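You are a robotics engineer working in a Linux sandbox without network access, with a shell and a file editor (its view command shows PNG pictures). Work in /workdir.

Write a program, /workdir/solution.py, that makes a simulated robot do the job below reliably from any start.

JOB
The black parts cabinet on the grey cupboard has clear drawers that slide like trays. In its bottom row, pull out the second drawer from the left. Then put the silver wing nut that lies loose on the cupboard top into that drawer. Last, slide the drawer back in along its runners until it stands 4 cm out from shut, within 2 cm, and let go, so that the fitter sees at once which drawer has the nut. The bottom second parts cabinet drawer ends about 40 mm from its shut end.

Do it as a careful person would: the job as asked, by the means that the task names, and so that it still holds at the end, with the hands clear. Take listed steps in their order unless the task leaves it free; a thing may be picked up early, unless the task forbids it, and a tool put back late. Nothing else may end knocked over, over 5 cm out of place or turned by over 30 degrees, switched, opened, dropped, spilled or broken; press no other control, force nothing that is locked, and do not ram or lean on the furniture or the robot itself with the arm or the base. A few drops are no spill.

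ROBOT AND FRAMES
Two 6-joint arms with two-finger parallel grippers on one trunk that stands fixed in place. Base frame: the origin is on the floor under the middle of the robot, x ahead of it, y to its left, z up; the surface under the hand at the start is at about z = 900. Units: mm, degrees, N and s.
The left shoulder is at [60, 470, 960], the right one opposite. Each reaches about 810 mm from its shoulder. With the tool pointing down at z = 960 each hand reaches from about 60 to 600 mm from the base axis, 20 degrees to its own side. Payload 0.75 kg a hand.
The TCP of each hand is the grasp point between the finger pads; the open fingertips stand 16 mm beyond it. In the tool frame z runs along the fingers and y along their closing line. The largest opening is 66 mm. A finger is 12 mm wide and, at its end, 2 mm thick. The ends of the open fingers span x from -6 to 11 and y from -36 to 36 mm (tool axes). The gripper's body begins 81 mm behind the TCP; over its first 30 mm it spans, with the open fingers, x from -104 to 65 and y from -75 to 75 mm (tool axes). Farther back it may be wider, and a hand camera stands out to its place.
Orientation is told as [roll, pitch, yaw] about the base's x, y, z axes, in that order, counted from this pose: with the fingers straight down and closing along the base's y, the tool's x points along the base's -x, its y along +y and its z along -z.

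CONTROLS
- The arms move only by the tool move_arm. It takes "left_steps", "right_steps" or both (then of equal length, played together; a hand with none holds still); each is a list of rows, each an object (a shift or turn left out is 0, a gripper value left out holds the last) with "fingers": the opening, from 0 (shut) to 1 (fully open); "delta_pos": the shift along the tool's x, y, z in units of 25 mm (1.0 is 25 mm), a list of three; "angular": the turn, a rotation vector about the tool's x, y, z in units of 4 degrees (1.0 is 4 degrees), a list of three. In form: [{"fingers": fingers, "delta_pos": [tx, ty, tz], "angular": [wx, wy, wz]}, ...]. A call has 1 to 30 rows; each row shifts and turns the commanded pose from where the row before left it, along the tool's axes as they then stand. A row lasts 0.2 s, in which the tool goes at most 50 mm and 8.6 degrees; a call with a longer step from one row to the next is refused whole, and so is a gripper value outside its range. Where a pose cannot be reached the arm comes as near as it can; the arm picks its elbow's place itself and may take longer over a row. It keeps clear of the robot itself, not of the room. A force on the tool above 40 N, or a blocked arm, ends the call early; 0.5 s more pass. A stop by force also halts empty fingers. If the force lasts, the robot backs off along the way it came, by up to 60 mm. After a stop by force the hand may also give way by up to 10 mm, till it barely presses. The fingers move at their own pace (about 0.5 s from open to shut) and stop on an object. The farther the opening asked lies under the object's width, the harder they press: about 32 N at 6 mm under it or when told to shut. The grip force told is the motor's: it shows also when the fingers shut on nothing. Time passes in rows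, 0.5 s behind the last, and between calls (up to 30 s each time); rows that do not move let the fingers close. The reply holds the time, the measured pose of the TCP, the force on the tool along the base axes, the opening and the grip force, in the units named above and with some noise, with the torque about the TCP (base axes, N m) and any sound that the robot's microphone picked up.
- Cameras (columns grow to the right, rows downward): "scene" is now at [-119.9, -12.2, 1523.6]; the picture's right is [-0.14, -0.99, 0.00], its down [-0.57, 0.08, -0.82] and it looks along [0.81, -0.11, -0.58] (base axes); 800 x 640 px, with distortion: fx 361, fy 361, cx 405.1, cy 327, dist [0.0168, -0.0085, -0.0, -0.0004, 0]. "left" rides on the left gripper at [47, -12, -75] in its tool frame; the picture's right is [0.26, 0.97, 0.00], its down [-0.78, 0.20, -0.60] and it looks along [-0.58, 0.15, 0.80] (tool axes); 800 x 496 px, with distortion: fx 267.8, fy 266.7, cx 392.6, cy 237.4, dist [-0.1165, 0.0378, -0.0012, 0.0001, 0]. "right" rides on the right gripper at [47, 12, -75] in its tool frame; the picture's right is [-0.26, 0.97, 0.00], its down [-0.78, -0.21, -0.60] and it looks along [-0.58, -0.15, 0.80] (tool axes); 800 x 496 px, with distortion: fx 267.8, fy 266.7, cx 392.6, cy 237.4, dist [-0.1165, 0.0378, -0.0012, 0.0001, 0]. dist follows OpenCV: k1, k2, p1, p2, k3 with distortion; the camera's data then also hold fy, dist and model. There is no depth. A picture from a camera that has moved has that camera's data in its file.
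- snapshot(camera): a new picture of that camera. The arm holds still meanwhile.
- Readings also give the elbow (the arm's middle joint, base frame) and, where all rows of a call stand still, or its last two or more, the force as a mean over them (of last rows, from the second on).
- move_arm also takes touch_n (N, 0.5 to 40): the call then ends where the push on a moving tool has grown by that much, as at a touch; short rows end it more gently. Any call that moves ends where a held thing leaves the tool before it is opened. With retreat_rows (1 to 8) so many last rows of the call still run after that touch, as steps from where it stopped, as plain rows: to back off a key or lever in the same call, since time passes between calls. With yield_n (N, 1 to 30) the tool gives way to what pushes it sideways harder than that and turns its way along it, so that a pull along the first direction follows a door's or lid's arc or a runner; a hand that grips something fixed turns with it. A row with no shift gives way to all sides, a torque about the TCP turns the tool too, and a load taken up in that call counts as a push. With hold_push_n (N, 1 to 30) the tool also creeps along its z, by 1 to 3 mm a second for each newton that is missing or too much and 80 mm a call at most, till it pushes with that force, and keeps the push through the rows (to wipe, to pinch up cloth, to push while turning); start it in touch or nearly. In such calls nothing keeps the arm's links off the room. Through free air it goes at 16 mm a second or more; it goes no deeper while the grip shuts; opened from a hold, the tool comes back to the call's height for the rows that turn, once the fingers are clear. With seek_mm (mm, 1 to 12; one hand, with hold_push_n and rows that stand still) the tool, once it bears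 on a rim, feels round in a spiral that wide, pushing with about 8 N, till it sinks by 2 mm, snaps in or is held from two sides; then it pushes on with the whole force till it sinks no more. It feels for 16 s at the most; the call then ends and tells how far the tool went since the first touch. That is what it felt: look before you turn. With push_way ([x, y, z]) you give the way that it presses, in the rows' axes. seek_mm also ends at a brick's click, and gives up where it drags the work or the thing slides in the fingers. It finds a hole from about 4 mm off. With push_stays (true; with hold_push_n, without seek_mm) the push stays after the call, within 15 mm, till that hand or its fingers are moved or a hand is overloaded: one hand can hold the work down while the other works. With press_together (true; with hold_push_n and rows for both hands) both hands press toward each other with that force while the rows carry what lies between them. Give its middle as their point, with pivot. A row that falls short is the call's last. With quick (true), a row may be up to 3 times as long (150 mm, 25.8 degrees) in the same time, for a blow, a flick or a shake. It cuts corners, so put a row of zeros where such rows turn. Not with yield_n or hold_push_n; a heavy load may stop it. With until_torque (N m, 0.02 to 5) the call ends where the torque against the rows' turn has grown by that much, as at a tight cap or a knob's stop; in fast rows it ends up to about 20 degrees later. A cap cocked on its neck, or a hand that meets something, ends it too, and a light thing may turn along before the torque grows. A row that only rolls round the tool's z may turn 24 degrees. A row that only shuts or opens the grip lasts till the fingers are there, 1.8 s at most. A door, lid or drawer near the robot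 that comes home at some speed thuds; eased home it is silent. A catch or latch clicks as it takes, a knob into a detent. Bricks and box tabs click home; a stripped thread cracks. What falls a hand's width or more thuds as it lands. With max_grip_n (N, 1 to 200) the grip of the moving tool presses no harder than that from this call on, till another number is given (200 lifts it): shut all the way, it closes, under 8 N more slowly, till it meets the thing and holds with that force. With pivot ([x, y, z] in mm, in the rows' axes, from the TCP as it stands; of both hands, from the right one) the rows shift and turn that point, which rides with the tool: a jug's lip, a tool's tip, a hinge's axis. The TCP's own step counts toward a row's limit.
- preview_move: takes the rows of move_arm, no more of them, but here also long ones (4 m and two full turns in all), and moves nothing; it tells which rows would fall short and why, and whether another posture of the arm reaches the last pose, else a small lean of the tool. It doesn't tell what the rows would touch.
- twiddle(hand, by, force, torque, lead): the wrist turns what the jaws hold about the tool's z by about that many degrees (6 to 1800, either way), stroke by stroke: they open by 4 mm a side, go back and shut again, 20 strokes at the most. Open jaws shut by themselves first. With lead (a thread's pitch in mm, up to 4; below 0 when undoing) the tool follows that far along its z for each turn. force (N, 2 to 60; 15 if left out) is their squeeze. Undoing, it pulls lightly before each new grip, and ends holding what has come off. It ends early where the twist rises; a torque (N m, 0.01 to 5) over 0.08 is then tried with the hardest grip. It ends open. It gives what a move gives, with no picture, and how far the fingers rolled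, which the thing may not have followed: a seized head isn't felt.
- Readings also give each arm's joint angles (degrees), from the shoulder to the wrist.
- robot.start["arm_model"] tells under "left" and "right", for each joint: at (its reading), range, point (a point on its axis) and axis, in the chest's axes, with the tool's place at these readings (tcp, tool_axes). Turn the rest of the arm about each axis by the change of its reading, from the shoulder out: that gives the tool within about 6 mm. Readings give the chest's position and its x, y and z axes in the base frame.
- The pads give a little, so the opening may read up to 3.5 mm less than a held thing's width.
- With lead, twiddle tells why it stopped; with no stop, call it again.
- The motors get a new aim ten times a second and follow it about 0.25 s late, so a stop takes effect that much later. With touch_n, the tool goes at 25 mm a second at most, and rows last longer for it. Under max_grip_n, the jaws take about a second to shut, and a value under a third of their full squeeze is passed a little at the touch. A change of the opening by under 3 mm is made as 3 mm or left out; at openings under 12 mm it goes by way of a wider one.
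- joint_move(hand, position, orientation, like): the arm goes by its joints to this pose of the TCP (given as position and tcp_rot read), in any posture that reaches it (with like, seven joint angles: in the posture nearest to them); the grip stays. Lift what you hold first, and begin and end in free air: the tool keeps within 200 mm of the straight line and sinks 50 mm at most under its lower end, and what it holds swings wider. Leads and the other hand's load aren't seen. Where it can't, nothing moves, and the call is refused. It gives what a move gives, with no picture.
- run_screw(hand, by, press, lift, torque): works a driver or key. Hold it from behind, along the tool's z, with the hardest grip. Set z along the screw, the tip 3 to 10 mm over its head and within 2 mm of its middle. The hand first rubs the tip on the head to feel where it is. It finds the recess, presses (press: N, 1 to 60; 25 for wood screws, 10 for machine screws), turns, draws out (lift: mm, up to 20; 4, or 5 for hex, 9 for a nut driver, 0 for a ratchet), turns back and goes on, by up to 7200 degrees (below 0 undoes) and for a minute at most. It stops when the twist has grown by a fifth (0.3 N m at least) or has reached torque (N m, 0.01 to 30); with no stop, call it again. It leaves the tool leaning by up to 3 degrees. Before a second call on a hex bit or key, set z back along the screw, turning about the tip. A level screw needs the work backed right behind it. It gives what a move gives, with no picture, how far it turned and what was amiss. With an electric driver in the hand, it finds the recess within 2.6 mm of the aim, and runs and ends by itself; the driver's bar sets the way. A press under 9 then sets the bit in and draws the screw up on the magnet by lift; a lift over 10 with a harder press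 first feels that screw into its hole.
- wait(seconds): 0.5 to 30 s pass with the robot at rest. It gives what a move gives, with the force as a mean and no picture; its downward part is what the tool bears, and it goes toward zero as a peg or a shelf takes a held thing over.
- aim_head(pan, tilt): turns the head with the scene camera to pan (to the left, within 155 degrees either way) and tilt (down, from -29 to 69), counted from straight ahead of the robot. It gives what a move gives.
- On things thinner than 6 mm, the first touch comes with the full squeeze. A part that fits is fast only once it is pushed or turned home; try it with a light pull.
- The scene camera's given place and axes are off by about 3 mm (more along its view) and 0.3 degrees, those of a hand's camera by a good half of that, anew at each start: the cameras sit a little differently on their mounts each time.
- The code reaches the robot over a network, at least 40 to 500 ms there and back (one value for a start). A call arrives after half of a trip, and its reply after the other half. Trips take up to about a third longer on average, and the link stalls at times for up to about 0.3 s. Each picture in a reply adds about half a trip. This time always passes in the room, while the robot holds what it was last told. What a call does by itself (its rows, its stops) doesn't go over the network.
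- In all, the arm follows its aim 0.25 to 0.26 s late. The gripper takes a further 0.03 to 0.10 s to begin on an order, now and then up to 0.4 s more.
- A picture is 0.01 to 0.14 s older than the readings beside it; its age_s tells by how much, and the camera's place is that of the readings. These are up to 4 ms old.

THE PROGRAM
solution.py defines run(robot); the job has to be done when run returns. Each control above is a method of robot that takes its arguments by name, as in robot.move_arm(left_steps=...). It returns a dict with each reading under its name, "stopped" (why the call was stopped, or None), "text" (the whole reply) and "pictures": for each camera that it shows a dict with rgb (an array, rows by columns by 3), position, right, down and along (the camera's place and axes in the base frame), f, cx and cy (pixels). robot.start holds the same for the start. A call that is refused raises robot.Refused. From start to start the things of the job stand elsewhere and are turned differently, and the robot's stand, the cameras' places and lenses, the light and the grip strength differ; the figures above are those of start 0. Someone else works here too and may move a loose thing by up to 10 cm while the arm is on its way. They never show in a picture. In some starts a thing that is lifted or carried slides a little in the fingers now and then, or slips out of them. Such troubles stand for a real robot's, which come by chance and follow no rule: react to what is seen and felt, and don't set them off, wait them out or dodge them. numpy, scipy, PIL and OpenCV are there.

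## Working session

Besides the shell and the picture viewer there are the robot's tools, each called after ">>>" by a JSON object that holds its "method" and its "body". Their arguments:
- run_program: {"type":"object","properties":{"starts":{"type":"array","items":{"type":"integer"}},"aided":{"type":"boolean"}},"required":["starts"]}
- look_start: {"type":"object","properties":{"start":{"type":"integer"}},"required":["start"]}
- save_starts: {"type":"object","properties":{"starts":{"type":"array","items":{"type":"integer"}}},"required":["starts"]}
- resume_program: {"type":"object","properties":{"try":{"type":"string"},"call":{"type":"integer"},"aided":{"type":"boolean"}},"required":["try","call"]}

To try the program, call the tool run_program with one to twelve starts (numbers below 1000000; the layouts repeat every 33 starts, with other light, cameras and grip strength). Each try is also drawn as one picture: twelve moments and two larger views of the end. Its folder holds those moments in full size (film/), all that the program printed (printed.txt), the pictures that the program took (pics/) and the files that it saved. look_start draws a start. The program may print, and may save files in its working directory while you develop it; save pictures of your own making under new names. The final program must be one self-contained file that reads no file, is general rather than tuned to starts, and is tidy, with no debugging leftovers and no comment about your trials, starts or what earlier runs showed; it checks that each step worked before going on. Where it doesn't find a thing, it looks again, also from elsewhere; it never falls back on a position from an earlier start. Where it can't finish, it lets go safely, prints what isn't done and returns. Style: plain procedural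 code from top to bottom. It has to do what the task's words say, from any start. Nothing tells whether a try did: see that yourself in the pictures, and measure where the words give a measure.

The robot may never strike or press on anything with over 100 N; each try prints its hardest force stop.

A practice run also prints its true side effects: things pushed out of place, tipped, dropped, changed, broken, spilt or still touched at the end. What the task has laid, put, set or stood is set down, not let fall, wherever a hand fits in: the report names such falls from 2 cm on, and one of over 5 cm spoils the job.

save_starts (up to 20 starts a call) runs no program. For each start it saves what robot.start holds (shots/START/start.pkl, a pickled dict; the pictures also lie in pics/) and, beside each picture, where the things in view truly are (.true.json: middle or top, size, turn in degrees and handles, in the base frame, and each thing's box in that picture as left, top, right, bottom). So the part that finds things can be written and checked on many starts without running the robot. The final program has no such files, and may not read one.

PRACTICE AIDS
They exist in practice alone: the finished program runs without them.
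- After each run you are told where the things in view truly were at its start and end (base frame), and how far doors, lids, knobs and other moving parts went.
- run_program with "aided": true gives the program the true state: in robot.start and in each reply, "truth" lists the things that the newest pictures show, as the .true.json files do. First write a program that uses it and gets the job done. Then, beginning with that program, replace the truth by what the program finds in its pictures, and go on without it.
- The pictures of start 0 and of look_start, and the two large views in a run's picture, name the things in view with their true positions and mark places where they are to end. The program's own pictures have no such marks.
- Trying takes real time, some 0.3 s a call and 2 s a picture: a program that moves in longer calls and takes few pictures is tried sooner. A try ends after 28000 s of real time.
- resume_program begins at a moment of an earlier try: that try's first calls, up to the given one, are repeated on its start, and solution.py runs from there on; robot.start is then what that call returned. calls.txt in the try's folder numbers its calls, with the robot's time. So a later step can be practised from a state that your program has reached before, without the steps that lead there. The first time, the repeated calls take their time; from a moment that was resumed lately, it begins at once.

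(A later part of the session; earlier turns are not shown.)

```bash
cd /workdir && ls && cat build.sh && wc -l src/*.py && cat src/10_head.py src/20_arm.py
```

```text
__pycache__
a1.py
a10.py
a2.py
a3.py
a3b.py
a4.py
a5.py
a6.py
a7.py
a8.py
a9.py
brief.sh
build.sh
core.py
dev.py
fa.py
fb.py
fits.pkl
grid.py
kin.py
lg.py
mont.py
nutviews.pkl
pics
runs
shots
solution.py
src
start0
t1.py
t2.py
t3.py
t4.py
t5.py
t6.py
t7.py
t8.py
tab.py
tail1.py
tail2.py
vis.py
xlib.py
#!/bin/bash
# build.sh [tail]: joins the parts into solution.py (and core.py for offline tests)
cd /workdir; cat src/[0-9]*.py > core.py; cat core.py $1 > solution.py; python3 -m py_compile solution.py
   54 src/10_head.py
  316 src/20_arm.py
  167 src/30_see.py
   71 src/40_nut.py
  101 src/50_drawer.py
   89 src/60_plan.py
  241 src/70_job.py
 1039 total
"""Pull out a parts cabinet drawer, lay the wing nut in it and leave it 40 mm out.

Once the cabinet is found, all places are in its frame: the origin is on the cupboard top, under
the middle of the wanted drawer's front; x goes into the cabinet, y to the left and z up. The arms'
readings are too rough for the job, so each hand is placed by what its own camera sees.
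"""
import contextlib
import itertools

import cv2
import numpy as np
from scipy.ndimage import gaussian_filter1d
from scipy.spatial.transform import Rotation

# The cabinet and its drawers (mm).
TOP_HEIGHT = 900.0
COLUMN, ROW = 97.2, 73.0
UPRIGHTS = COLUMN * np.array([1.5, 0.5, -0.5, -1.5, -2.5])
SHELVES = 2.5 + ROW * np.arange(5)
FRONT_X, FLOOR_Z, RIM_Z, HALF_WIDTH = -4.0, 12.0, 71.5, 44.0
TAB_X, TAB_Z, TAB_WIDTH = -18.0, 45.5, 55.0
PULLED_OUT, LEFT_OUT = 125.0, 40.0
TOP_LOW, TOP_HIGH = np.array([-295.0, -520.0]), np.array([-8.0, 185.0])
CLUTTER_HEIGHT = 155.0

# The hands (mm, tool axes) and the joints (degrees, from the waist to the wrist).
TIP = np.array([3.5, 0.0, 16.0])
FULL_GAP, WIDE_GAP, NUT_GAP, RELEASE_GAP = 66.0, 54.0, 36.0, 20.0
POINT_DOWN = np.diag([-1.0, 1.0, -1.0])
TAB_AXES = Rotation.from_euler("y", -58, degrees=True).as_matrix() @ POINT_DOWN
HAND_TO_TOOL = np.array([[0.0, 0.0, 1.0], [0.0, 1.0, 0.0], [-1.0, 0.0, 0.0]])
JOINT_PLAY = np.array([0.15, 0.7, 0.35, 0.15, 0.25, 0.1])
JOINT_SAG = np.array([0.0, 0.9, -0.3, 0.0, 0.3, 0.0])

# How far the truth may lie from the readings: six joint angles, then a shift.
ERROR_AT_START = np.array([1.5, 1.0, 1.2, 3.5, 2.5, 3.5, 7.0, 7.0, 7.0])
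ERROR_DRIFT = np.array([0.1, 0.2, 0.2, 0.5, 0.6, 0.5, 1.0, 1.0, 1.0])

UP = np.array([0.0, 0.0, 1.0])
RULED_OUT = 1000.0


class GiveUp(Exception):
    """A step can't be finished."""


def turn(axes, degrees):
    return Rotation.from_euler(axes, degrees, degrees=True).as_matrix()


def length(v):
    return np.linalg.norm(v, axis=-1)


# ---------------------------------------------------------------- arm kinematics

def make_arm(start, name):
    model = start["arm_model"][name]
    shoulder, elbow, wrist = (np.array(model["point"][k]) for k in (1, 3, 5))
    position, axes = read_pose(start, name)
    picture = start["pictures"][name]
    return {
        "name": name,
        "shoulder": shoulder + start["chest position"],
        "links": (length(elbow - shoulder), length(wrist - elbow), length(model["tcp"] - wrist)),
        "camera_place": (picture["position"] - position) @ axes,
        "camera_axes": picture_axes(picture) @ axes,
        "error": np.zeros(9),
        "doubt": np.diag(ERROR_AT_START ** 2),
        "placed": False,
        "lead": np.zeros(6),
    }


def read_pose(reply, name):
    return np.array(reply[name + "_position"]), turn("xyz", reply[name + "_tcp_rot"]) @ POINT_DOWN


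def in_site(job, position, axes):
    return (position - job["origin"]) @ job["axes"], job["axes"].T @ axes


def forward(job, arm, q):
    """TCP places and tool axes for joint angles; the last axis of q runs over the joints."""
    upper, fore, tool = arm["links"]
    upper_arm = turn("ZY", q[..., :2])
    forearm = turn("ZY", np.stack([q[..., 0], q[..., 1] + q[..., 2]], -1))
    hand = forearm @ turn("XYX", q[..., 3:])
    shoulder = (arm["shoulder"] - job["origin"]) @ job["axes"]
    tcp = shoulder + upper * upper_arm[..., 0] + fore * forearm[..., 0] + tool * hand[..., 0]
    return tcp, hand @ HAND_TO_TOOL


def inverse(job, arm, tcp, axes):
    """Joint angles with the elbow up; out of reach, the elbow comes out straight."""
    upper, fore, tool = arm["links"]
    wrist = tcp - tool * axes[..., 2] - (arm["shoulder"] - job["origin"]) @ job["axes"]
    x, y, z = np.moveaxis(wrist, -1, 0)
    bend = np.arccos(np.clip((length(wrist) ** 2 - upper ** 2 - fore ** 2) / (2 * upper * fore), -1, 1))
    dip = -np.arctan2(z, np.hypot(x, y)) - np.arctan2(fore * np.sin(bend), upper + fore * np.cos(bend))
    waist, dip, bend = np.degrees([np.arctan2(y, x), dip, bend])
    forearm = turn("ZY", np.stack([waist, dip + bend], -1))
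    hand = np.swapaxes(forearm, -1, -2) @ axes @ HAND_TO_TOOL.T
    wrist_angles = Rotation.from_matrix(hand).as_euler("XYX", degrees=True)
    return np.concatenate([np.stack([waist, dip, bend], -1), wrist_angles], -1)


def joint_room(q):
    """Degrees left before a joint's end, a straight elbow or a straight wrist."""
    return np.min([-9 - q[..., 1], q[..., 2] - 8, 160 - q[..., 2], 172 - np.abs(q[..., 3]),
                   q[..., 4] - 2, 123 - q[..., 4], 170 - np.abs(q[..., 5])], axis=0)


def read_joints(job, arm):
    return inverse(job, arm, *in_site(job, *read_pose(job["reply"], arm["name"])))


def true_pose(job, arm, q=None, error=None):
    """Where the tool is believed to be when its joints read q."""
    q = read_joints(job, arm) if q is None else q
    error = arm["error"] if error is None else error
    tcp, axes = forward(job, arm, q + error[..., :6])
    return tcp + error[..., 6:], axes


def joints_for(job, arm, tip, axes):
    """The joint readings at which the point between the fingertips truly is at tip."""
    return inverse(job, arm, tip - axes @ TIP - arm["error"][6:], axes) - arm["error"][:6]


def tip_pose(job, arm):
    tcp, axes = true_pose(job, arm)
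    return tcp + axes @ TIP, axes


def finger_gap(job, arm):
    return job["reply"][arm["name"] + "_finger_gap"]


def felt_force(job, arm):
    return length(job["reply"][arm["name"] + "_ft_force"])


# ---------------------------------------------------------------- free room

def edge_points(corners, spacing):
    """Points along the edges of a box-like solid whose corners are indexed [2][2][2]."""
    points = []
    for axis in range(3):
        for a, b in zip(*np.moveaxis(corners, axis, 0).reshape(2, 4, 3)):
            points.extend(np.linspace(a, b, int(length(b - a) / spacing) + 2))
    return np.unique(np.round(points, 1), axis=0)


def box_points(low, high, spacing):
    return edge_points(np.array(list(itertools.product(*zip(low, high))), float).reshape(2, 2, 2, 3), spacing)


def hand_points(gap):
    """The outline of the fingers and of the rest of the hand, measured from between the fingertips."""
    sections = [(16, -2, 9, 2), (-10, -13, 16, 13), (-50, -31, 28, 22), (-72, -27, 27, 22)]
    fingers = []
    heights = np.linspace(-72, 16, 16)
    z, back, front, thick = np.array(sections[::-1], float).T
    for side, edge, depth in itertools.product((-1, 1), (back, front), (0, 1)):
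        y = side * (gap / 2 + depth * np.interp(heights, z, thick))
        fingers.append(np.stack([np.interp(heights, z, edge), y, heights], -1))
    bracket = np.array([[[(x, y, z) for x, z in pair] for y in (-23, 23)]
                        for pair in (((-103, -100), (-112, -122)), ((-62, -118), (-72, -141)))], float)
    camera = [(52 + 11 * np.cos(a), y, -81 + 11 * np.sin(a)) for a in np.arange(8) * np.pi / 4 for y in (-20, 0, 20)]
    body = [box_points((-18, -76, -108), (23, 76, -77), 14), camera, edge_points(bracket, 24),
            box_points((-32, -32, -215), (32, 32, -105), 40)]
    return np.concatenate(fingers) - TIP, np.concatenate(body) - TIP


def furniture(out, hollow=False):
    """Boxes (low and high corner) round the cabinet, its tabs and the drawer that stands out."""
    right, left, front = UPRIGHTS[-1] - 8, UPRIGHTS[0] + 8, FRONT_X - out
    boxes = [((FRONT_X, right, 0), (200, left, SHELVES[-1] + 8)),
             ((TAB_X, right, TAB_Z + ROW - 4), (0, left, SHELVES[-1])),
             ((TAB_X, right, TAB_Z - 3), (0, -COLUMN / 2, TAB_Z + 3)),
             ((TAB_X, COLUMN / 2, TAB_Z - 3), (0, left, TAB_Z + 3)),
             ((TAB_X - out, -TAB_WIDTH / 2, TAB_Z - 3), (front, TAB_WIDTH / 2, TAB_Z + 3))]
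    if hollow:
        boxes += [((front, -HALF_WIDTH, 0), (front + 2.5, HALF_WIDTH, RIM_Z)),
                  ((front, -HALF_WIDTH, 0), (0, 2.5 - HALF_WIDTH, RIM_Z)),
                  ((front, HALF_WIDTH - 2.5, 0), (0, HALF_WIDTH, RIM_Z))]
    else:
        boxes += [((front, -HALF_WIDTH, 0), (0, HALF_WIDTH, RIM_Z))]
    return boxes


def surroundings(y=0.0):
    """Boxes over both sides of the cabinet, where other things may stand; they leave a hand's room round y."""
    return [((-300, -900, -100), (200, min(UPRIGHTS[-1] - 30, y - 95), CLUTTER_HEIGHT)),
            ((-300, max(UPRIGHTS[0] + 40, y + 95), -100), (200, 1200, CLUTTER_HEIGHT))]


def clearance(tips, axes, gap, boxes):
    """For each pose, the least distance from the hand to the boxes, and from its body to the top."""
    fingers, body = hand_points(gap)
    points = (tips[:, None] + np.concatenate([fingers, body]) @ np.swapaxes(axes, 1, 2)).astype(np.float32)
    least = points[:, len(fingers):, 2].min(1)
    for low, high in np.array(boxes, np.float32):
        outside = np.maximum(low - points, points - high)
        distance = length(np.maximum(outside, 0)) + np.minimum(outside.max(-1), 0)
        least = np.minimum(least, distance.min(1))
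    return least


# ---------------------------------------------------------------- moving

def stretch(q):
    """How far the arm reaches out, from 0 to 2."""
    return np.cos(np.radians(q[1])) + np.cos(np.radians(q[1] + q[2]))


def joint_play(q):
    """How far a moving joint trails its command; the shoulder's share grows with its load."""
    return JOINT_PLAY * (1, max(stretch(q), 1), 1, 1, 1, 1)


def command_for(q, lead):
    """The command that has the joints at q; lead, from -1 to 1, tells which way each one last went."""
    return q + lead * joint_play(q) - JOINT_SAG * stretch(q)


def send(job, arm, rows):
    """Plays rows; tells whether all of them ran."""
    for first in range(0, len(rows), 30):
        job["reply"] = job["robot"].move_arm(**{arm["name"] + "_steps": rows[first:first + 30]})
        if job["reply"]["stopped"]:
            print(f"The {arm['name']} arm was {job['reply']['stopped']}")
            arm["lead"] = np.zeros(6)
            return False
    return True


def rows_between(job, arm, commands):
    """The rows that lead from the first of some joint commands through the others."""
    tcp, axes = forward(job, arm, np.array(commands))
    rows = []
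    for k in range(len(commands) - 1):
        shift = (tcp[k + 1] - tcp[k]) @ axes[k]
        twist = Rotation.from_matrix(axes[k].T @ axes[k + 1]).as_rotvec(degrees=True)
        parts = int(max(length(shift) / 45, length(twist) / 8)) + 1
        rows += [{"delta_pos": (shift / 25 / parts).tolist(), "angular": (twist / 4 / parts).tolist()}] * parts
    return rows


def follow(job, arm, path, gap=None):
    """Takes the joints' readings along a path; tells whether it got to the end."""
    q = read_joints(job, arm)
    commands = [command_for(q, arm["lead"])]
    for goal in path:
        arm["lead"], q = np.clip(arm["lead"] + 25 * (goal - q), -1, 1), goal
        commands.append(command_for(q, arm["lead"]))
    rows = rows_between(job, arm, commands)
    if gap is not None:
        rows[0] = dict(rows[0], fingers=gap / FULL_GAP)
    return send(job, arm, rows)


def ease_off(job, arm, pressed):
    """Takes the strain off the joints without moving them, after a push of so many mm against something."""
    tip, axes = tip_pose(job, arm)
    commands = [command_for(joints_for(job, arm, tip + pressed, axes), arm["lead"]), command_for(read_joints(job, arm), 0)]
    arm["lead"] = np.zeros(6)
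    send(job, arm, rows_between(job, arm, commands))


def move_straight(job, arm, tip, axes, step=12.0):
    """Moves the fingertips along a line, by so many mm a row."""
    tip_now, axes_now = tip_pose(job, arm)
    twist = Rotation.from_matrix(axes_now.T @ axes).as_rotvec()
    count = int(max(length(tip - tip_now) / step, np.degrees(length(twist)) / 4)) + 1
    share = np.arange(1, count + 1)[:, None] / count
    return follow(job, arm, joints_for(job, arm, tip_now + share * (tip - tip_now),
                                       axes_now @ Rotation.from_rotvec(share * twist).as_matrix()))


def shift_hand(job, arm, shift, step=8.0):
    tip, axes = tip_pose(job, arm)
    return move_straight(job, arm, tip + shift, axes, step)


def nudge(job, arm, tip, axes):
    """Takes out a small miss, sparing those joints whose play would spoil more than their step mends."""
    q = read_joints(job, arm)
    tcp, turned = true_pose(job, arm, q + 0.01 * np.eye(7, 6, -1))
    twists = Rotation.from_matrix(turned @ axes.T).as_rotvec(degrees=True)
    misses = np.concatenate([tcp + turned @ TIP - tip, 0.8 * twists], -1)
    miss, slopes = misses[0], (misses[1:] - misses[0]) / 0.01
    choices = []
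    for used in itertools.product((0, 1), repeat=6):
        part = slopes * np.array(used)[:, None]
        step = -np.linalg.solve(part @ part.T + 0.2 * np.eye(6), part @ miss)
        unsure = used * joint_play(q) * np.where(step * arm["lead"] < 0, 0.3, 0.06) * length(slopes)
        choices.append((np.hypot(length(miss + step @ slopes), length(unsure)), step))
    return follow(job, arm, [q + min(choices, key=lambda choice: choice[0])[1]])


def settle(job, arm, tip, axes, within=1.5, step=12.0):
    """Moves straight to a pose and takes out what friction leaves, but doesn't push on against a hindrance."""
    if length(tip_pose(job, arm)[0] - tip) > 10 and not move_straight(job, arm, tip, axes, step):
        return
    in_vain = 0.0
    for _ in range(6):
        before = tip_pose(job, arm)[0]
        if length(before - tip) < within or in_vain > (8 if felt_force(job, arm) < 22 else 2):
            return
        if not nudge(job, arm, tip, axes):
            return
        in_vain += max(length(before - tip) - length(tip_pose(job, arm)[0] - before), 0)


def plan_swing(job, arm, tip, axes, gap):
    """A path of the joints to a pose, on the lowest arc that is clear of everything."""
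    start, goal = read_joints(job, arm), joints_for(job, arm, tip, axes)
    share = np.linspace(0, 1, 41)[:, None]
    boxes = furniture(job["out"]) + surroundings()
    best = None
    for rise, draw_in in itertools.product((0, 4, 8, 14, 22), (0, 8, 16, 28)):
        bulge = np.array([0, -rise - draw_in, 1.5 * draw_in, 0, rise / 2 - draw_in / 2, 0])
        path = start + share * (goal - start) + np.sin(np.pi * share) * bulge
        tcp, turned = true_pose(job, arm, path)
        tips = tcp + turned @ TIP
        room = np.minimum(clearance(tips, turned, gap, boxes), tips[:, 2] - 25)
        wanted = np.minimum(35, np.minimum(room[0] + 150 * share[:, 0], room[-1] + 150 * (1 - share[:, 0])))
        strain = np.maximum(min(0, joint_room(start), joint_room(goal)) - joint_room(path), 0).max()
        cost = 10 * np.maximum(wanted - room, 0).max() + 20 * strain + rise + draw_in / 2
        if best is None or cost < best[0]:
            best = cost, path, tcp, turned
    _, path, tcp, turned = best
    twist = Rotation.from_matrix(np.swapaxes(turned[:-1], 1, 2) @ turned[1:]).magnitude()
    rows = np.concatenate([[0], np.cumsum(np.maximum(length(np.diff(tcp, axis=0)) / 25, np.degrees(twist) / 6) + 1e-6)])
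    share = np.linspace(0, 1, int(rows[-1]) + 4)[1:]
    eased = rows[-1] * (share - np.sin(2 * np.pi * share) / 12)
    return np.stack([np.interp(eased, rows, joint) for joint in path.T], -1)


def travel(job, arm, tip, axes, gap=None):
    """Swings the arm to a pose; after a stop it draws back and goes on from there."""
    for _ in range(3):
        if follow(job, arm, plan_swing(job, arm, tip, axes, max(finger_gap(job, arm), gap or 0)), gap):
            return
        shift_hand(job, arm, (-15, 0, 30))
    raise GiveUp(f"the {arm['name']} arm's way is blocked")


def set_fingers(job, arm, gap):
    """Opens or shuts the fingers; gives the gap that they come to."""
    for _ in range(2):
        if send(job, arm, [{"fingers": gap / FULL_GAP}, {}, {}]):
            break
    return finger_gap(job, arm)


def rest_pose(job, arm, aside=0.0):
    """A pose high up before the arm's own shoulder, out of the head camera's way."""
    place = arm["shoulder"] + (200, np.sign(arm["shoulder"][1]) * aside, 195)
    return in_site(job, place, POINT_DOWN)


def park(job, arm, aside=0.0):
    tip, axes = rest_pose(job, arm, aside)
    if length(tip_pose(job, arm)[0] - tip) > 40:
        travel(job, arm, tip, axes)
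```

```bash
cd /workdir && cat src/70_job.py; cat dev.py
```

```text
# ---------------------------------------------------------------- looking for the nut

def search_with_head(job):
    """The nut on the cupboard top as the head sees it past the parked arms, or None."""
    for aside in (0, 160):
        for arm in job["arms"]:
            park(job, arm, aside)
        aim_head(job, np.array([-150.0, -80.0 - aside, 0.0]))
        nut = spot_nut(hide_furniture(job, take_view(job, "scene")), TOP_LOW, TOP_HIGH, 0.7)
        if nut:
            return nut
    return None


def views_from(job, tips):
    """Views down from the hands, one from each of these places that a hand gets to."""
    for tip in tips:
        arm, plan = best_plan(job, lambda arm: plan_look(job, arm, tip))
        if plan:
            work_with(job, arm)
            travel(job, arm, plan["pose"][:3], pose_axes(plan["pose"]), FULL_GAP)
            yield look(job, arm)


def search_with_hands(job):
    """The nut on the cupboard top as a hand sees it from above, or None."""
    tips = [(x, y, CLUTTER_HEIGHT + 25) for y in (-80, 100, -260) for x in (-160, -265)]
    for view in views_from(job, tips):
        nut = spot_nut(hide_furniture(job, view), TOP_LOW, TOP_HIGH, 0.68)
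        if nut:
            return nut
    return None


def shows_nut_in_drawer(job, view):
    inside = HALF_WIDTH - 8
    return bool(spot_nut(view, (FRONT_X - job["out"] + 8, -inside), (0, inside), 0.6, FLOOR_Z))


def search_drawer(job):
    """Whether the nut is seen in the open drawer."""
    tips = [(x, y, RIM_Z + 40) for x, y in ((-70, 0), (-125, 0), (-100, 30))]
    return any(shows_nut_in_drawer(job, view) for view in views_from(job, tips))


# ---------------------------------------------------------------- handling the nut

def holds_nut(job, arm):
    return 0.9 < finger_gap(job, arm) < 44 and job["reply"][arm["name"] + "_grasp_force"] > 3


def lowest_fingertip(job, arm):
    tip, axes = tip_pose(job, arm)
    return (tip + hand_points(finger_gap(job, arm))[0] @ axes.T)[:, 2].min()


def sink_to_touch(job, arm):
    """Lets the shoulder sink in short steps till the top stops the fingertips, and takes the pressure off."""
    q = read_joints(job, arm)
    step = np.array([0, 1.0, 0, 0, 0, 0])
    step *= 2.5 / (true_pose(job, arm, q)[0][2] - true_pose(job, arm, q + step)[0][2])
    pressed, enough = 0.0, 6.5 - 2.5 * arm["lead"][1]
    while pressed < enough and lowest_fingertip(job, arm) > -15:
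        before = lowest_fingertip(job, arm)
        if not follow(job, arm, [read_joints(job, arm) + step]):
            return
        sunk = before - lowest_fingertip(job, arm)
        pressed, enough = (max(2.5 - sunk, 0), 4) if sunk > 1.2 else (pressed + 2.5 - sunk, enough)
    ease_off(job, arm, -pressed * UP)


def lower_to_touch(job, arm, tip, axes):
    settle(job, arm, tip + 11 * UP, axes, within=2, step=6)
    sink_to_touch(job, arm)


def grip_place(nut, axes, height):
    """Where the fingertips go, so that the hub lies under the middle of the leaning fingers."""
    return np.append(nut["place"][:2] + 6 * axes[:2, 2], height)


def suits(grip, nut):
    """Whether a planned grip still does for the nut as it is seen now."""
    near = length(grip["pose"][:2] - nut["place"][:2]) < 22
    return near and (grip["gap"] == WIDE_GAP or askew(grip["pose"][5], nut["yaw"]) < 46)


def close_in(job, arm, nut):
    """Brings the open fingers to just above the nut, looking on the way; gives the grip's plan, or None."""
    grip = None
    for attempt in range(6):
        if not grip or not suits(grip, nut):
            grip = plan_pick(job, arm, nut, job["out"])
            if not grip:
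                return None
            axes = pose_axes(grip["pose"])
            travel(job, arm, grip["pose"][:3] + 60 * UP, axes, grip["gap"])
        elif length(tip_pose(job, arm)[0] - grip_place(nut, axes, 28)) < 3 + 2 * attempt:
            grip["pose"][:3] = grip_place(nut, axes, 2)
            return grip
        else:
            settle(job, arm, grip_place(nut, axes, 28), axes, within=2)
        near = nut["place"][:2]
        nut = spot_nut(hide_furniture(job, look(job, arm)), near - 40, near + 40, 0.5)
        if not nut:
            return None
    return None


def pick_nut(job, arm, nut):
    """Takes the nut off the top; gives the grip, with the wings' turn from the hand, or None."""
    grip = close_in(job, arm, nut)
    if not grip:
        return None
    axes = pose_axes(grip["pose"])
    lower_to_touch(job, arm, grip["pose"][:3], axes)
    view = look(job, arm)
    tip, top = tip_pose(job, arm)[0], lowest_fingertip(job, arm)
    nut = spot_nut(view, tip[:2] - 20, tip[:2] + 20, 0.62, top)
    if nut and length(grip_place(nut, axes, tip[2]) - tip) > 4:
        lower_to_touch(job, arm, grip_place(nut, axes, tip[2] - 4), axes)
    set_fingers(job, arm, RELEASE_GAP - 2)
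    sink_to_touch(job, arm)
    set_fingers(job, arm, 0)
    if not holds_nut(job, arm):
        let_go(job, arm, grip["gap"])
        return None
    arm["grip"] = dict(grip, wings=0 if finger_gap(job, arm) < RELEASE_GAP - 3 else 90)
    shift_hand(job, arm, 40 * UP)
    return arm["grip"] if holds_nut(job, arm) else None


def let_go(job, arm, gap, rise=50):
    set_fingers(job, arm, gap)
    shift_hand(job, arm, rise * UP, 6)


def set_nut_down(job, arm, pose):
    """Stands the held nut on the cupboard top."""
    tip, axes = pose[:3], pose_axes(pose)
    travel(job, arm, tip + 40 * UP, axes)
    if holds_nut(job, arm):
        look(job, arm)
        lower_to_touch(job, arm, tip, axes)
        let_go(job, arm, arm["grip"]["gap"])


def lay_nut_in(job, arm, pose):
    """Lowers the held nut to the drawer's floor and lets go; tells whether it was held that far."""
    tip, axes = pose[:3], pose_axes(pose)
    travel(job, arm, np.append(tip[:2] - (12, 0), RIM_Z + 32), axes)
    for rise in (62, 30, 0):
        if holds_nut(job, arm):
            look(job, arm)
            settle(job, arm, tip + rise * UP, axes, within=2.5, step=7)
    laid = holds_nut(job, arm)
    if laid:
        set_fingers(job, arm, RELEASE_GAP)
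    move_straight(job, arm, tip + 80 * UP, axes, step=6)
    set_fingers(job, arm, FULL_GAP)
    return laid


# ---------------------------------------------------------------- the job

def hindrance(job, nut):
    """How much harder the nut is to take with the drawer pulled out than with it shut."""
    plans = [best_plan(job, lambda arm: plan_pick(job, arm, nut, out))[1] for out in (PULLED_OUT, 0)]
    with_open, with_shut = (plan["cost"] if plan else RULED_OUT for plan in plans)
    return with_open - with_shut


def in_the_way(job, nut):
    """Whether the drawer, pulled out, would run into the nut or leave too little room to take it."""
    x, y, _ = nut["place"]
    return x > -PULLED_OUT - 40 and abs(y) < HALF_WIDTH + 35 or hindrance(job, nut) > 5


def put_nut_in_drawer(job):
    """Opens the drawer and lays the nut in it, first moving the nut where it is in the way or out of reach."""
    taker, _ = best_plan(job, lambda arm: plan_into_drawer(job, arm, PULLED_OUT))
    if not taker:
        raise GiveUp("neither arm reaches into the drawer")
    laid = False
    for _ in range(16):
        nut = search_with_head(job)
        if not nut and drawer_is_open(job) and search_drawer(job):
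            return
        nut = nut or search_with_hands(job)
        if not nut and laid:
            print("The wing nut was let go on the drawer's floor and lies nowhere else, but it isn't seen there.")
            return
        if not nut:
            raise GiveUp("the wing nut was not found")
        if not drawer_is_open(job) and not in_the_way(job, nut):
            slide_drawer(job, PULLED_OUT)
            continue
        if drawer_is_open(job) and hindrance(job, nut) > 14:
            slide_drawer(job, 6)
            continue
        arm, _ = best_plan(job, lambda arm: plan_pick(job, arm, nut, job["out"]), taker)
        if not arm:
            raise GiveUp("neither arm reaches the wing nut")
        work_with(job, arm)
        grip = pick_nut(job, arm, nut)
        if not grip:
            continue
        lay = drawer_is_open(job) and arm is taker and grip["wings"] == 0 and plan_into_drawer(job, arm, job["out"])
        if lay:
            laid = lay_nut_in(job, arm, lay["pose"])
            if shows_nut_in_drawer(job, look(job, arm)):
                return
        else:
            set_nut_down(job, arm, (plan_aside(job, arm, grip, taker) or grip)["pose"])
    raise GiveUp("the wing nut could not be brought into the drawer")


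def withdraw(job, arm):
    """Puts back what a hand still holds and takes the hand away."""
    if "grip" in arm and holds_nut(job, arm):
        set_nut_down(job, arm, arm["grip"]["pose"])
    set_fingers(job, arm, FULL_GAP)
    park(job, arm)


def run(robot):
    job = {"robot": robot, "reply": robot.start, "origin": np.zeros(3), "axes": np.eye(3), "out": 0.0,
           "head": np.array(robot.start["pictures"]["scene"]["position"]),
           "arms": [make_arm(robot.start, name) for name in ("left", "right")]}
    to_do = ["laying the wing nut in the drawer", f"leaving the drawer {LEFT_OUT:.0f} mm out"]
    try:
        find_cabinet(job)
        put_nut_in_drawer(job)
        to_do.pop(0)
        slide_drawer(job, LEFT_OUT)
        print(f"Done: the wing nut is in the drawer, which stands {job['out']:.0f} mm out.")
    except (GiveUp, robot.Refused) as trouble:
        print(f"Not done: {' and '.join(to_do)} ({trouble}).")
    for arm in job["arms"]:
        with contextlib.suppress(GiveUp, robot.Refused):
            withdraw(job, arm)


# ---- development wrapper
import pickle as _pk, sys as _sys, io as _io
np.set_printoptions(precision=1, suppress=True, linewidth=200)
_LOG, _NOTES, _J = [], [], {}
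def _note(*a):
    b = _io.StringIO(); print(f"[{_J['job']['reply']['time']:.0f}]" if 'job' in _J else '', *a, file=b); _NOTES.append(b.getvalue())
def _wrap(name, show):
    f = globals()[name]
    def g(*a, **k):
        if a and isinstance(a[0], dict) and 'robot' in a[0]: _J['job'] = a[0]
        r = f(*a, **k)
        show(r, *a, **k)
        return r
    globals()[name] = g
def _v(view, tag):
    j = _J['job']
    _LOG.append((tag, {k: (v.astype(np.uint8) if k == 'shown' else v) for k, v in view.items() if k != 'grey'}, dict(out=j['out'], origin=j['origin'], axes=j['axes'], time=j['reply']['time'], truth=_J.get('truth'))))
    return len(_LOG) - 1
def _truth():
    t = _J.get('truth') or []
    o = _J['job']['origin']
    r = ''
    for a in t:
        if a['name'] == 'wing nut': r += f" Tnut {np.array(a['centre']) - o} y{a['yaw']} t{a['tilt']}"
        if a['name'] == 'bottom second parts cabinet drawer': r += f" Tout {a['now']}"
    return r
class _Robot:
    def __init__(s, r): s.r = r; s.start = r.start; s.Refused = r.Refused; s.n = 0
    def __getattr__(s, n):
        def f(*a, **k):
            r = getattr(s.r, n)(*a, **k); s.n += 1
            if n == 'snapshot': _J['truth'] = r.get('truth')
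            if r.get('stopped'): _note('STOPPED', s.n, r['stopped'])
            if 'text' in r and ('sound' in r['text'].lower() or 'heard' in r['text'].lower()): _note('SOUND', [l for l in r['text'].split('\n') if 'sound' in l.lower() or 'heard' in l.lower()])
            return r
        return f
_rpy = lambda axes: Rotation.from_matrix(axes @ POINT_DOWN).as_euler('xyz', degrees=True).round()
_wrap('look', lambda r, job, arm: _note('look', _v(r, arm['name']), arm['name'][0], r['agreeing'], 'tip', tip_pose(job, arm)[0], 'gap', finger_gap(job, arm), _truth()))
_wrap('take_view', lambda r, job, c: c == 'scene' and _note('scene', _v(r, 'scene'), _truth()))
_wrap('move_straight', lambda r, job, arm, tip, *a, **k: _note('   move', job['robot'].n, tip, 'miss', tip_pose(job, arm)[0] - tip, 'lead', arm['lead'][:3].round(), 'F', np.round(job['reply'][arm['name'] + '_ft_force'])))
_wrap('nudge', lambda r, job, arm, tip, *a, **k: _note('     nudge', job['robot'].n, 'miss', tip_pose(job, arm)[0] - tip, 'lead', arm['lead'][:3].round(), 'F', np.round(job['reply'][arm['name'] + '_ft_force'])))
_FOL, _follow = [], follow
def follow(job, arm, path, gap=None):
    q0, l0 = read_joints(job, arm), arm['lead'].copy()
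    r = _follow(job, arm, path, gap)
    if _sys._getframe(1).f_code.co_name == 'sink_to_touch': _note('     sink', lowest_fingertip(job, arm).round(1), np.round(job['reply'][arm['name'] + '_ft_force']))
    _FOL.append(dict(arm=arm['name'], by=_sys._getframe(1).f_code.co_name, n=job['robot'].n, q0=q0, l0=l0, path=np.array(path), q1=read_joints(job, arm), l1=arm['lead'].copy(), ran=r, gap=finger_gap(job, arm)))
    return r
_wrap('travel', lambda r, job, arm, tip, axes, *a, **k: _note(' travel', job['robot'].n, arm['name'][0], tip, _rpy(axes), 'miss', tip_pose(job, arm)[0] - tip, 'q', read_joints(job, arm).round()))
_wrap('set_fingers', lambda r, job, arm, gap: _note(' fingers', gap, '->', r, job['reply'][arm['name'] + '_grasp_force'], 'tip', tip_pose(job, arm)[0]))
_wrap('find_cabinet', lambda r, job: _note('CABINET', job['origin'], np.degrees(np.arcsin(job['axes'][1, 0])).round(2)))
_wrap('slide_drawer', lambda r, job, goal: _note('SLID', goal, round(job['out'], 1)))
_wrap('spot_nut', lambda r, *a, **k: _note(' nut', r and (round(float(r['score']), 2), r['place'], r['yaw'], r['upright'])))
_wrap('sink_to_touch', lambda r, job, arm: _note('TOUCH', tip_pose(job, arm)[0], 'corner', lowest_fingertip(job, arm).round(1)))
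_wrap('hindrance', lambda r, job, nut: _note(' hindrance', round(r, 1)))
_wrap('pick_nut', lambda r, *a: _note('PICKED', r and (r['pose'], r['gap'], round(r['cost'], 1))))
_wrap('set_nut_down', lambda r, job, arm, pose: _note('ASIDE', pose))
_wrap('ease_off', lambda r, job, arm, p: _note('     ease', tip_pose(job, arm)[0], np.round(job['reply'][arm['name'] + '_ft_force'])))
_wrap('lay_nut_in', lambda r, job, arm, pose: _note('LAID', r, pose))
_run = run
def run(robot):
    try:
        _run(_Robot(robot))
    finally:
        _pk.dump(_LOG, open('log.pkl', 'wb')); _pk.dump(_FOL, open('fol.pkl', 'wb')); open('notes.txt', 'w').write(''.join(_NOTES))
```

```bash
cd /workdir && cat src/30_see.py src/40_nut.py
```

```text
# ---------------------------------------------------------------- cameras

def picture_axes(picture):
    """The picture's right, down and along as the rows of a true rotation."""
    u, _, v = np.linalg.svd([picture["right"], picture["down"], picture["along"]])
    return u @ v


def take_view(job, camera):
    """A new picture in grey, with its lens and with its camera's pose as read."""
    picture = job["robot"].snapshot(camera=camera)["pictures"][camera]
    place, axes = in_site(job, np.array(picture["position"]), picture_axes(picture).T)
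    grey = cv2.cvtColor(np.asarray(picture["rgb"], np.uint8), cv2.COLOR_RGB2GRAY).astype(np.float32)
    return dict(picture, grey=grey, shown=np.ones_like(grey), place=place, axes=axes.T)


def project(view, seen):
    """Pixels of points that are given in the camera's own axes; far out if they can't be in view."""
    depth = np.maximum(seen[..., 2], 1e-3)
    x, y = np.clip(seen[..., 0] / depth, -3, 3), np.clip(seen[..., 1] / depth, -3, 3)
    k1, k2, p1, p2, k3 = view["dist"]
    r = x * x + y * y
    radial = 1 + r * (k1 + r * (k2 + r * k3))
    u = view["f"] * (x * radial + 2 * p1 * x * y + p2 * (r + 2 * x * x)) + view["cx"]
    v = view["fy"] * (y * radial + p1 * (r + 2 * y * y) + 2 * p2 * x * y) + view["cy"]
    return np.where((r < 6)[..., None], np.stack([u, v], -1), -100).astype(np.float32)


def sample(view, image, seen):
    """The image's values at points in the camera's own axes; 0 where they are out of view."""
    pixels = project(view, seen).reshape(-1, seen.shape[-2], 2)
    return cv2.remap(image, pixels, None, cv2.INTER_LINEAR).reshape(seen.shape[:-1])


def to_camera(view, points):
    return (points - view["place"]) @ view["axes"].T


# ---------------------------------------------------------------- the cabinet's black grid

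def grid_marks():
    """Points on the middle lines of the cabinet's bars, the way across each bar, and its width."""
    marks = [(0, y, z + t * ROW, 0, 1, 0, 12.5 if y in UPRIGHTS[[0, -1]] else 8)
             for y in UPRIGHTS for z in SHELVES[:-1] for t in (0.2, 0.4, 0.6, 0.8)]
    marks += [(0, y + t * COLUMN, z, 0, 0, 1, 8.5)
              for z in SHELVES for y in UPRIGHTS[1:] for t in (0.16, 0.33, 0.5, 0.67, 0.84)]
    marks = np.array(marks)
    return marks[:, :3], marks[:, 3:6], marks[:, 6]


def find_bars(view, reach):
    """Which marks have a dark bar within reach, and where its middle is on the cabinet's front."""
    marks, across, width = grid_marks()
    steps = np.arange(-reach - 12, reach + 12.1, 0.25)
    lines = marks[:, None] + steps[:, None] * across[:, None]
    along = np.cross(across, (1, 0, 0))[:, None]
    shade = np.mean([sample(view, view["grey"], to_camera(view, lines + s * along)) for s in (-3, 0, 3)], 0)
    slope = gaussian_filter1d(shade, 2.5, axis=1, order=1)
    best, middle, half = np.zeros((3, len(marks)))
    for span in range(22, 61):
        centres = (steps[:-span] + steps[span:]) / 2
        edges = np.maximum(-slope[:, :-span], 0) * np.maximum(slope[:, span:], 0)
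        edges *= (np.abs(centres) <= reach) * (np.abs(span / 4 - width) <= 2.5)[:, None]
        better = edges.max(1) > best
        best[better], middle[better], half[better] = edges.max(1)[better], centres[edges.argmax(1)][better], span / 8
    off = steps - middle[:, None]

    def mean_shade(where):
        return (shade * where).sum(1) / np.maximum(where.sum(1), 1)

    dark = mean_shade(np.abs(off) < half[:, None] - 1)
    beside = np.minimum(*(mean_shade(np.abs(side * off - half[:, None] - 2.5) < 1.5) for side in (-1, 1)))
    found = (shade.min(1) > 0) & (beside > 1.35 * dark + 8) & (np.abs(middle) < reach - 0.1)
    return found, marks + middle[:, None] * across


def fit_grid(view, camera_of, first, expected, doubt):
    """Fits the state that gives the camera's pose to the bars; returns it, its doubt and the marks that agree."""
    marks, across, _ = grid_marks()
    state, prior = first.copy(), np.linalg.inv(doubt)
    for reach in (10, 6, 4, 3):
        place, axes = camera_of(state)
        found, middles = find_bars(dict(view, place=place, axes=axes), reach)
        rays = (middles[found] - place) @ axes.T
        noise = np.hypot(0.7, 0.4 * length(rays) / view["f"])

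        def misfit(trial):
            place, axes = camera_of(trial)
            ways = rays @ axes
            return ((place - ways * place[0] / ways[:, :1] - marks[found]) * across[found]).sum(1) / noise

        slopes = np.array([(misfit(state + 0.01 * d) - misfit(state)) / 0.01 for d in np.eye(len(state))])
        for _ in range(6):
            miss = misfit(state)
            weight = 0.2 / (1 + (miss / (reach / 2)) ** 2)
            knowledge = prior + (slopes * weight) @ slopes.T
            state -= np.linalg.solve(knowledge, prior @ (state - expected) + slopes @ (weight * miss))
    return state, np.linalg.inv(knowledge), int((np.abs(misfit(state)) < 2).sum())


def search_cabinet(view):
    """The cabinet's rough x, y, z and turn in the base frame, from a view of the head camera."""
    shade = np.log(cv2.GaussianBlur(view["grey"], (0, 0), 0.8) + 8)
    thin_dark = np.minimum(cv2.morphologyEx(shade, cv2.MORPH_BLACKHAT, np.ones((9, 9), np.uint8)), 0.6)
    heights = TOP_HEIGHT + np.concatenate([SHELVES, SHELVES[:-1] + 0.3 * ROW, SHELVES[:-1] + 0.7 * ROW])
    sideways, bars = np.arange(-900, 900, 3.0), np.round((UPRIGHTS[::-1] - UPRIGHTS[-1]) / 3).astype(int)
    whole, upright = np.full(bars[-1] + 1, 1 / bars[-1]), np.zeros(bars[-1] + 1)
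    upright[bars] = 1 / len(bars)
    best = -np.inf, None
    for yaw, distance in itertools.product(np.arange(-30, 31, 3), np.arange(350, 900, 5)):
        line = np.stack([np.full_like(sideways, distance), sideways, 0 * sideways], -1) @ turn("z", yaw).T
        dark = sample(view, thin_dark, to_camera(view, line + heights[:, None, None] * UP))
        on_shelves, between = dark[:5].mean(0), dark[5:].mean(0)
        score = np.correlate(on_shelves - 2 * between, whole) + np.correlate(between, upright)
        if score.max() > best[0]:
            origin = line[score.argmax()] + turn("z", yaw) @ (0, -UPRIGHTS[-1], TOP_HEIGHT)
            best = score.max(), np.append(origin, yaw)
    return best[1]


def locate_cabinet(view):
    """The cabinet's x, y, z and turn in the base frame, or None."""
    def camera_of(state):
        return (view["place"] - state[:3]) @ turn("z", state[3]), view["axes"] @ turn("z", state[3])

    rough = search_cabinet(view)
    state, _, agreeing = fit_grid(view, camera_of, rough, rough, np.diag([20.0, 20.0, 2.0, 4.0]) ** 2)
    place, axes = camera_of(state)
    found, _ = find_bars(dict(view, place=place, axes=axes), 4)
    marks = grid_marks()[0]
    leftmost = found[marks[:, 1] > UPRIGHTS[1] + 1].mean()
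    return state if agreeing > 0.55 * len(marks) and leftmost > 0.4 else None


def look(job, arm):
    """A view from a hand, posed by the cabinet's grid where that shows; it also mends the arm's error."""
    view = take_view(job, arm["name"])
    tool = view["axes"].T @ arm["camera_axes"]
    q = inverse(job, arm, view["place"] - tool @ arm["camera_place"], tool)

    def camera_of(error):
        tcp, axes = true_pose(job, arm, q, error)
        return tcp + axes @ arm["camera_place"], arm["camera_axes"] @ np.swapaxes(axes, -1, -2)

    moved = length(q - arm.get("looked_from", q))
    arm["looked_from"] = q
    arm["doubt"] = arm["doubt"] + np.diag(ERROR_DRIFT ** 2) * min(0.3 + moved / 20, 3)
    trials = np.random.default_rng(0).multivariate_normal(arm["error"], 1.5 * arm["doubt"], 3000)
    marks, across, _ = grid_marks()
    places, axes = camera_of(trials)
    shade = cv2.GaussianBlur(np.log(view["grey"] + 8), (0, 0), 1.5)
    on, one_side, other_side = (sample(view, shade, (marks + s * across - places[:, None]) @ np.swapaxes(axes, 1, 2))
                                for s in (0, -10, 10))
    score = (np.clip(np.minimum(one_side, other_side) - on, 0, 0.6) * (on > 1)).sum(1)
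    fits = [fit_grid(view, camera_of, first, arm["error"], arm["doubt"]) for first in trials[np.argsort(-score)[:3]]]
    error, doubt, view["agreeing"] = max(fits, key=lambda fit: fit[2])
    if view["agreeing"] >= 25:
        arm["error"], arm["doubt"], arm["placed"] = error, doubt, True
    view["place"], view["axes"] = camera_of(arm["error"])
    fingers = hand_points(finger_gap(job, arm))[0] + TIP
    for finger in np.split(fingers[fingers[:, 2] > -52], 2):
        outline = cv2.convexHull(project(view, (finger - arm["camera_place"]) @ arm["camera_axes"].T).astype(np.int32))
        cv2.fillConvexPoly(view["shown"], outline, 0)
    view["shown"] = cv2.erode(view["shown"], np.ones((15, 15)))
    return view


# ---------------------------------------------------------------- the wing nut

def nut_points():
    """Points that fill the upright nut, from the middle of its hub; the wings lie along x."""
    x, y, z = np.mgrid[-19:19.1:0.7, -6.3:6.4:0.7, -5:14.1:0.7].reshape(3, -1)
    along, across = 0.76 * (np.abs(x) - 11.3) + 0.65 * (z - 6.5), 0.76 * (z - 6.5) - 0.65 * (np.abs(x) - 11.3)
    wings = ((along / 10) ** 2 + (across / 4) ** 2 < 1) & (np.abs(y) < 1)
    return np.stack([x, y, z], -1)[wings | (np.hypot(x, y) < 6.2) & (z < 5)]


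def detail(view, seen, grain):
    """How busy the picture is at a grid of points, from 0 to 1; grain is a pixel's size in that grid."""
    shade = np.log(sample(view, view["grey"], seen) + 8)
    shade = cv2.GaussianBlur(shade, (0, 0), max(0.6, 0.5 * grain))
    slope = np.hypot(*np.gradient(shade)) * max(1.0, grain)
    shown = cv2.erode(sample(view, view["shown"], seen), np.ones((5, 5))) > 0.99
    if not shown.any():
        return np.zeros_like(shade)
    return (np.clip((slope - 2 * np.median(slope[shown])) / 0.09, 0, 1) * shown).astype(np.float32)


def match_nut(view, near):
    """The best fit of the nut's shape, upright or on its side, near a place of its hub."""
    ray = near - view["place"]
    across = np.cross(ray, UP) / length(np.cross(ray, UP))
    plane = np.array([np.cross(ray, across) / length(ray), across])
    steps = np.arange(-48.0, 49.0)
    grain = length(ray) / view["f"]
    busy = detail(view, to_camera(view, near + steps[:, None, None] * plane[0] + steps[:, None] * plane[1]), grain)
    solid, best = nut_points(), {"score": 0.0}
    for lean, yaws in ((0, range(0, 180, 6)), (105, range(0, 360, 12))):
        for yaw in yaws:
            points = solid @ turn("xz", (lean, yaw)).T
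            points = points @ plane.T / (1 + points @ ray / (ray @ ray))[:, None]
            shape = np.zeros((69, 69), np.float32)
            shape[tuple(np.round(np.clip(points, -34, 34) + 34).astype(int).T)] = 1
            shape = np.minimum(1.6 * cv2.GaussianBlur(shape, (0, 0), max(1.0, 0.7 * grain)), 1)
            _, score, _, (column, row) = cv2.minMaxLoc(cv2.matchTemplate(busy, shape, cv2.TM_CCOEFF_NORMED))
            strength = (busy[row:row + 69, column:column + 69] * shape).sum() / shape.sum()
            score *= min(1.0, strength / 0.55) * (0.93 if lean else 1.0)
            if score > best["score"]:
                way = ray + (np.array([row, column]) - 14) @ plane
                best = {"score": score, "place": view["place"] + way * ray[2] / way[2], "yaw": yaw, "upright": lean == 0}
    return best


def spot_nut(view, low, high, least, floor=0.0):
    """The nut, if it shows well enough between two corners (x, y) of a level floor."""
    places = np.stack(np.meshgrid(np.arange(low[0] - 30, high[0] + 30, 1.5), np.arange(low[1] - 30, high[1] + 30, 1.5),
                                  floor + 8, indexing="ij"), -1)[:, :, 0]
    grain = length(places.mean((0, 1)) - view["place"]) / view["f"] / 1.5
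    busy = detail(view, to_camera(view, places), grain)
    lone = cv2.GaussianBlur(busy, (0, 0), 5) - 2 * cv2.GaussianBlur(busy, (0, 0), 15)
    lone *= ((places[..., :2] >= low) & (places[..., :2] <= high)).all(-1)
    peaks = (lone == cv2.dilate(lone, np.ones((15, 15)))) & (lone > 0.02)
    likely = places[peaks][np.argsort(-lone[peaks])[:6]]
    nuts = [nut for place in likely if (nut := match_nut(view, place - 3 * UP))["score"] > least]
    nuts = [nut for nut in nuts if length(np.clip(nut["place"][:2], low, high) - nut["place"][:2]) < 3]
    return max(nuts, key=lambda nut: nut["score"], default=None)


def hide_furniture(job, view):
    """Leaves the cabinet and its drawers out of a view, so that their edges aren't taken for the nut's."""
    for low, high in furniture(job["out"]):
        pixels = project(view, to_camera(view, box_points(np.maximum(low, (-999, -999, 2)), high, 10)))
        pixels = pixels[pixels[:, 0] != -100]
        if len(pixels):
            cv2.fillConvexPoly(view["shown"], cv2.convexHull(pixels.astype(np.int32)), 0)
    return view
```

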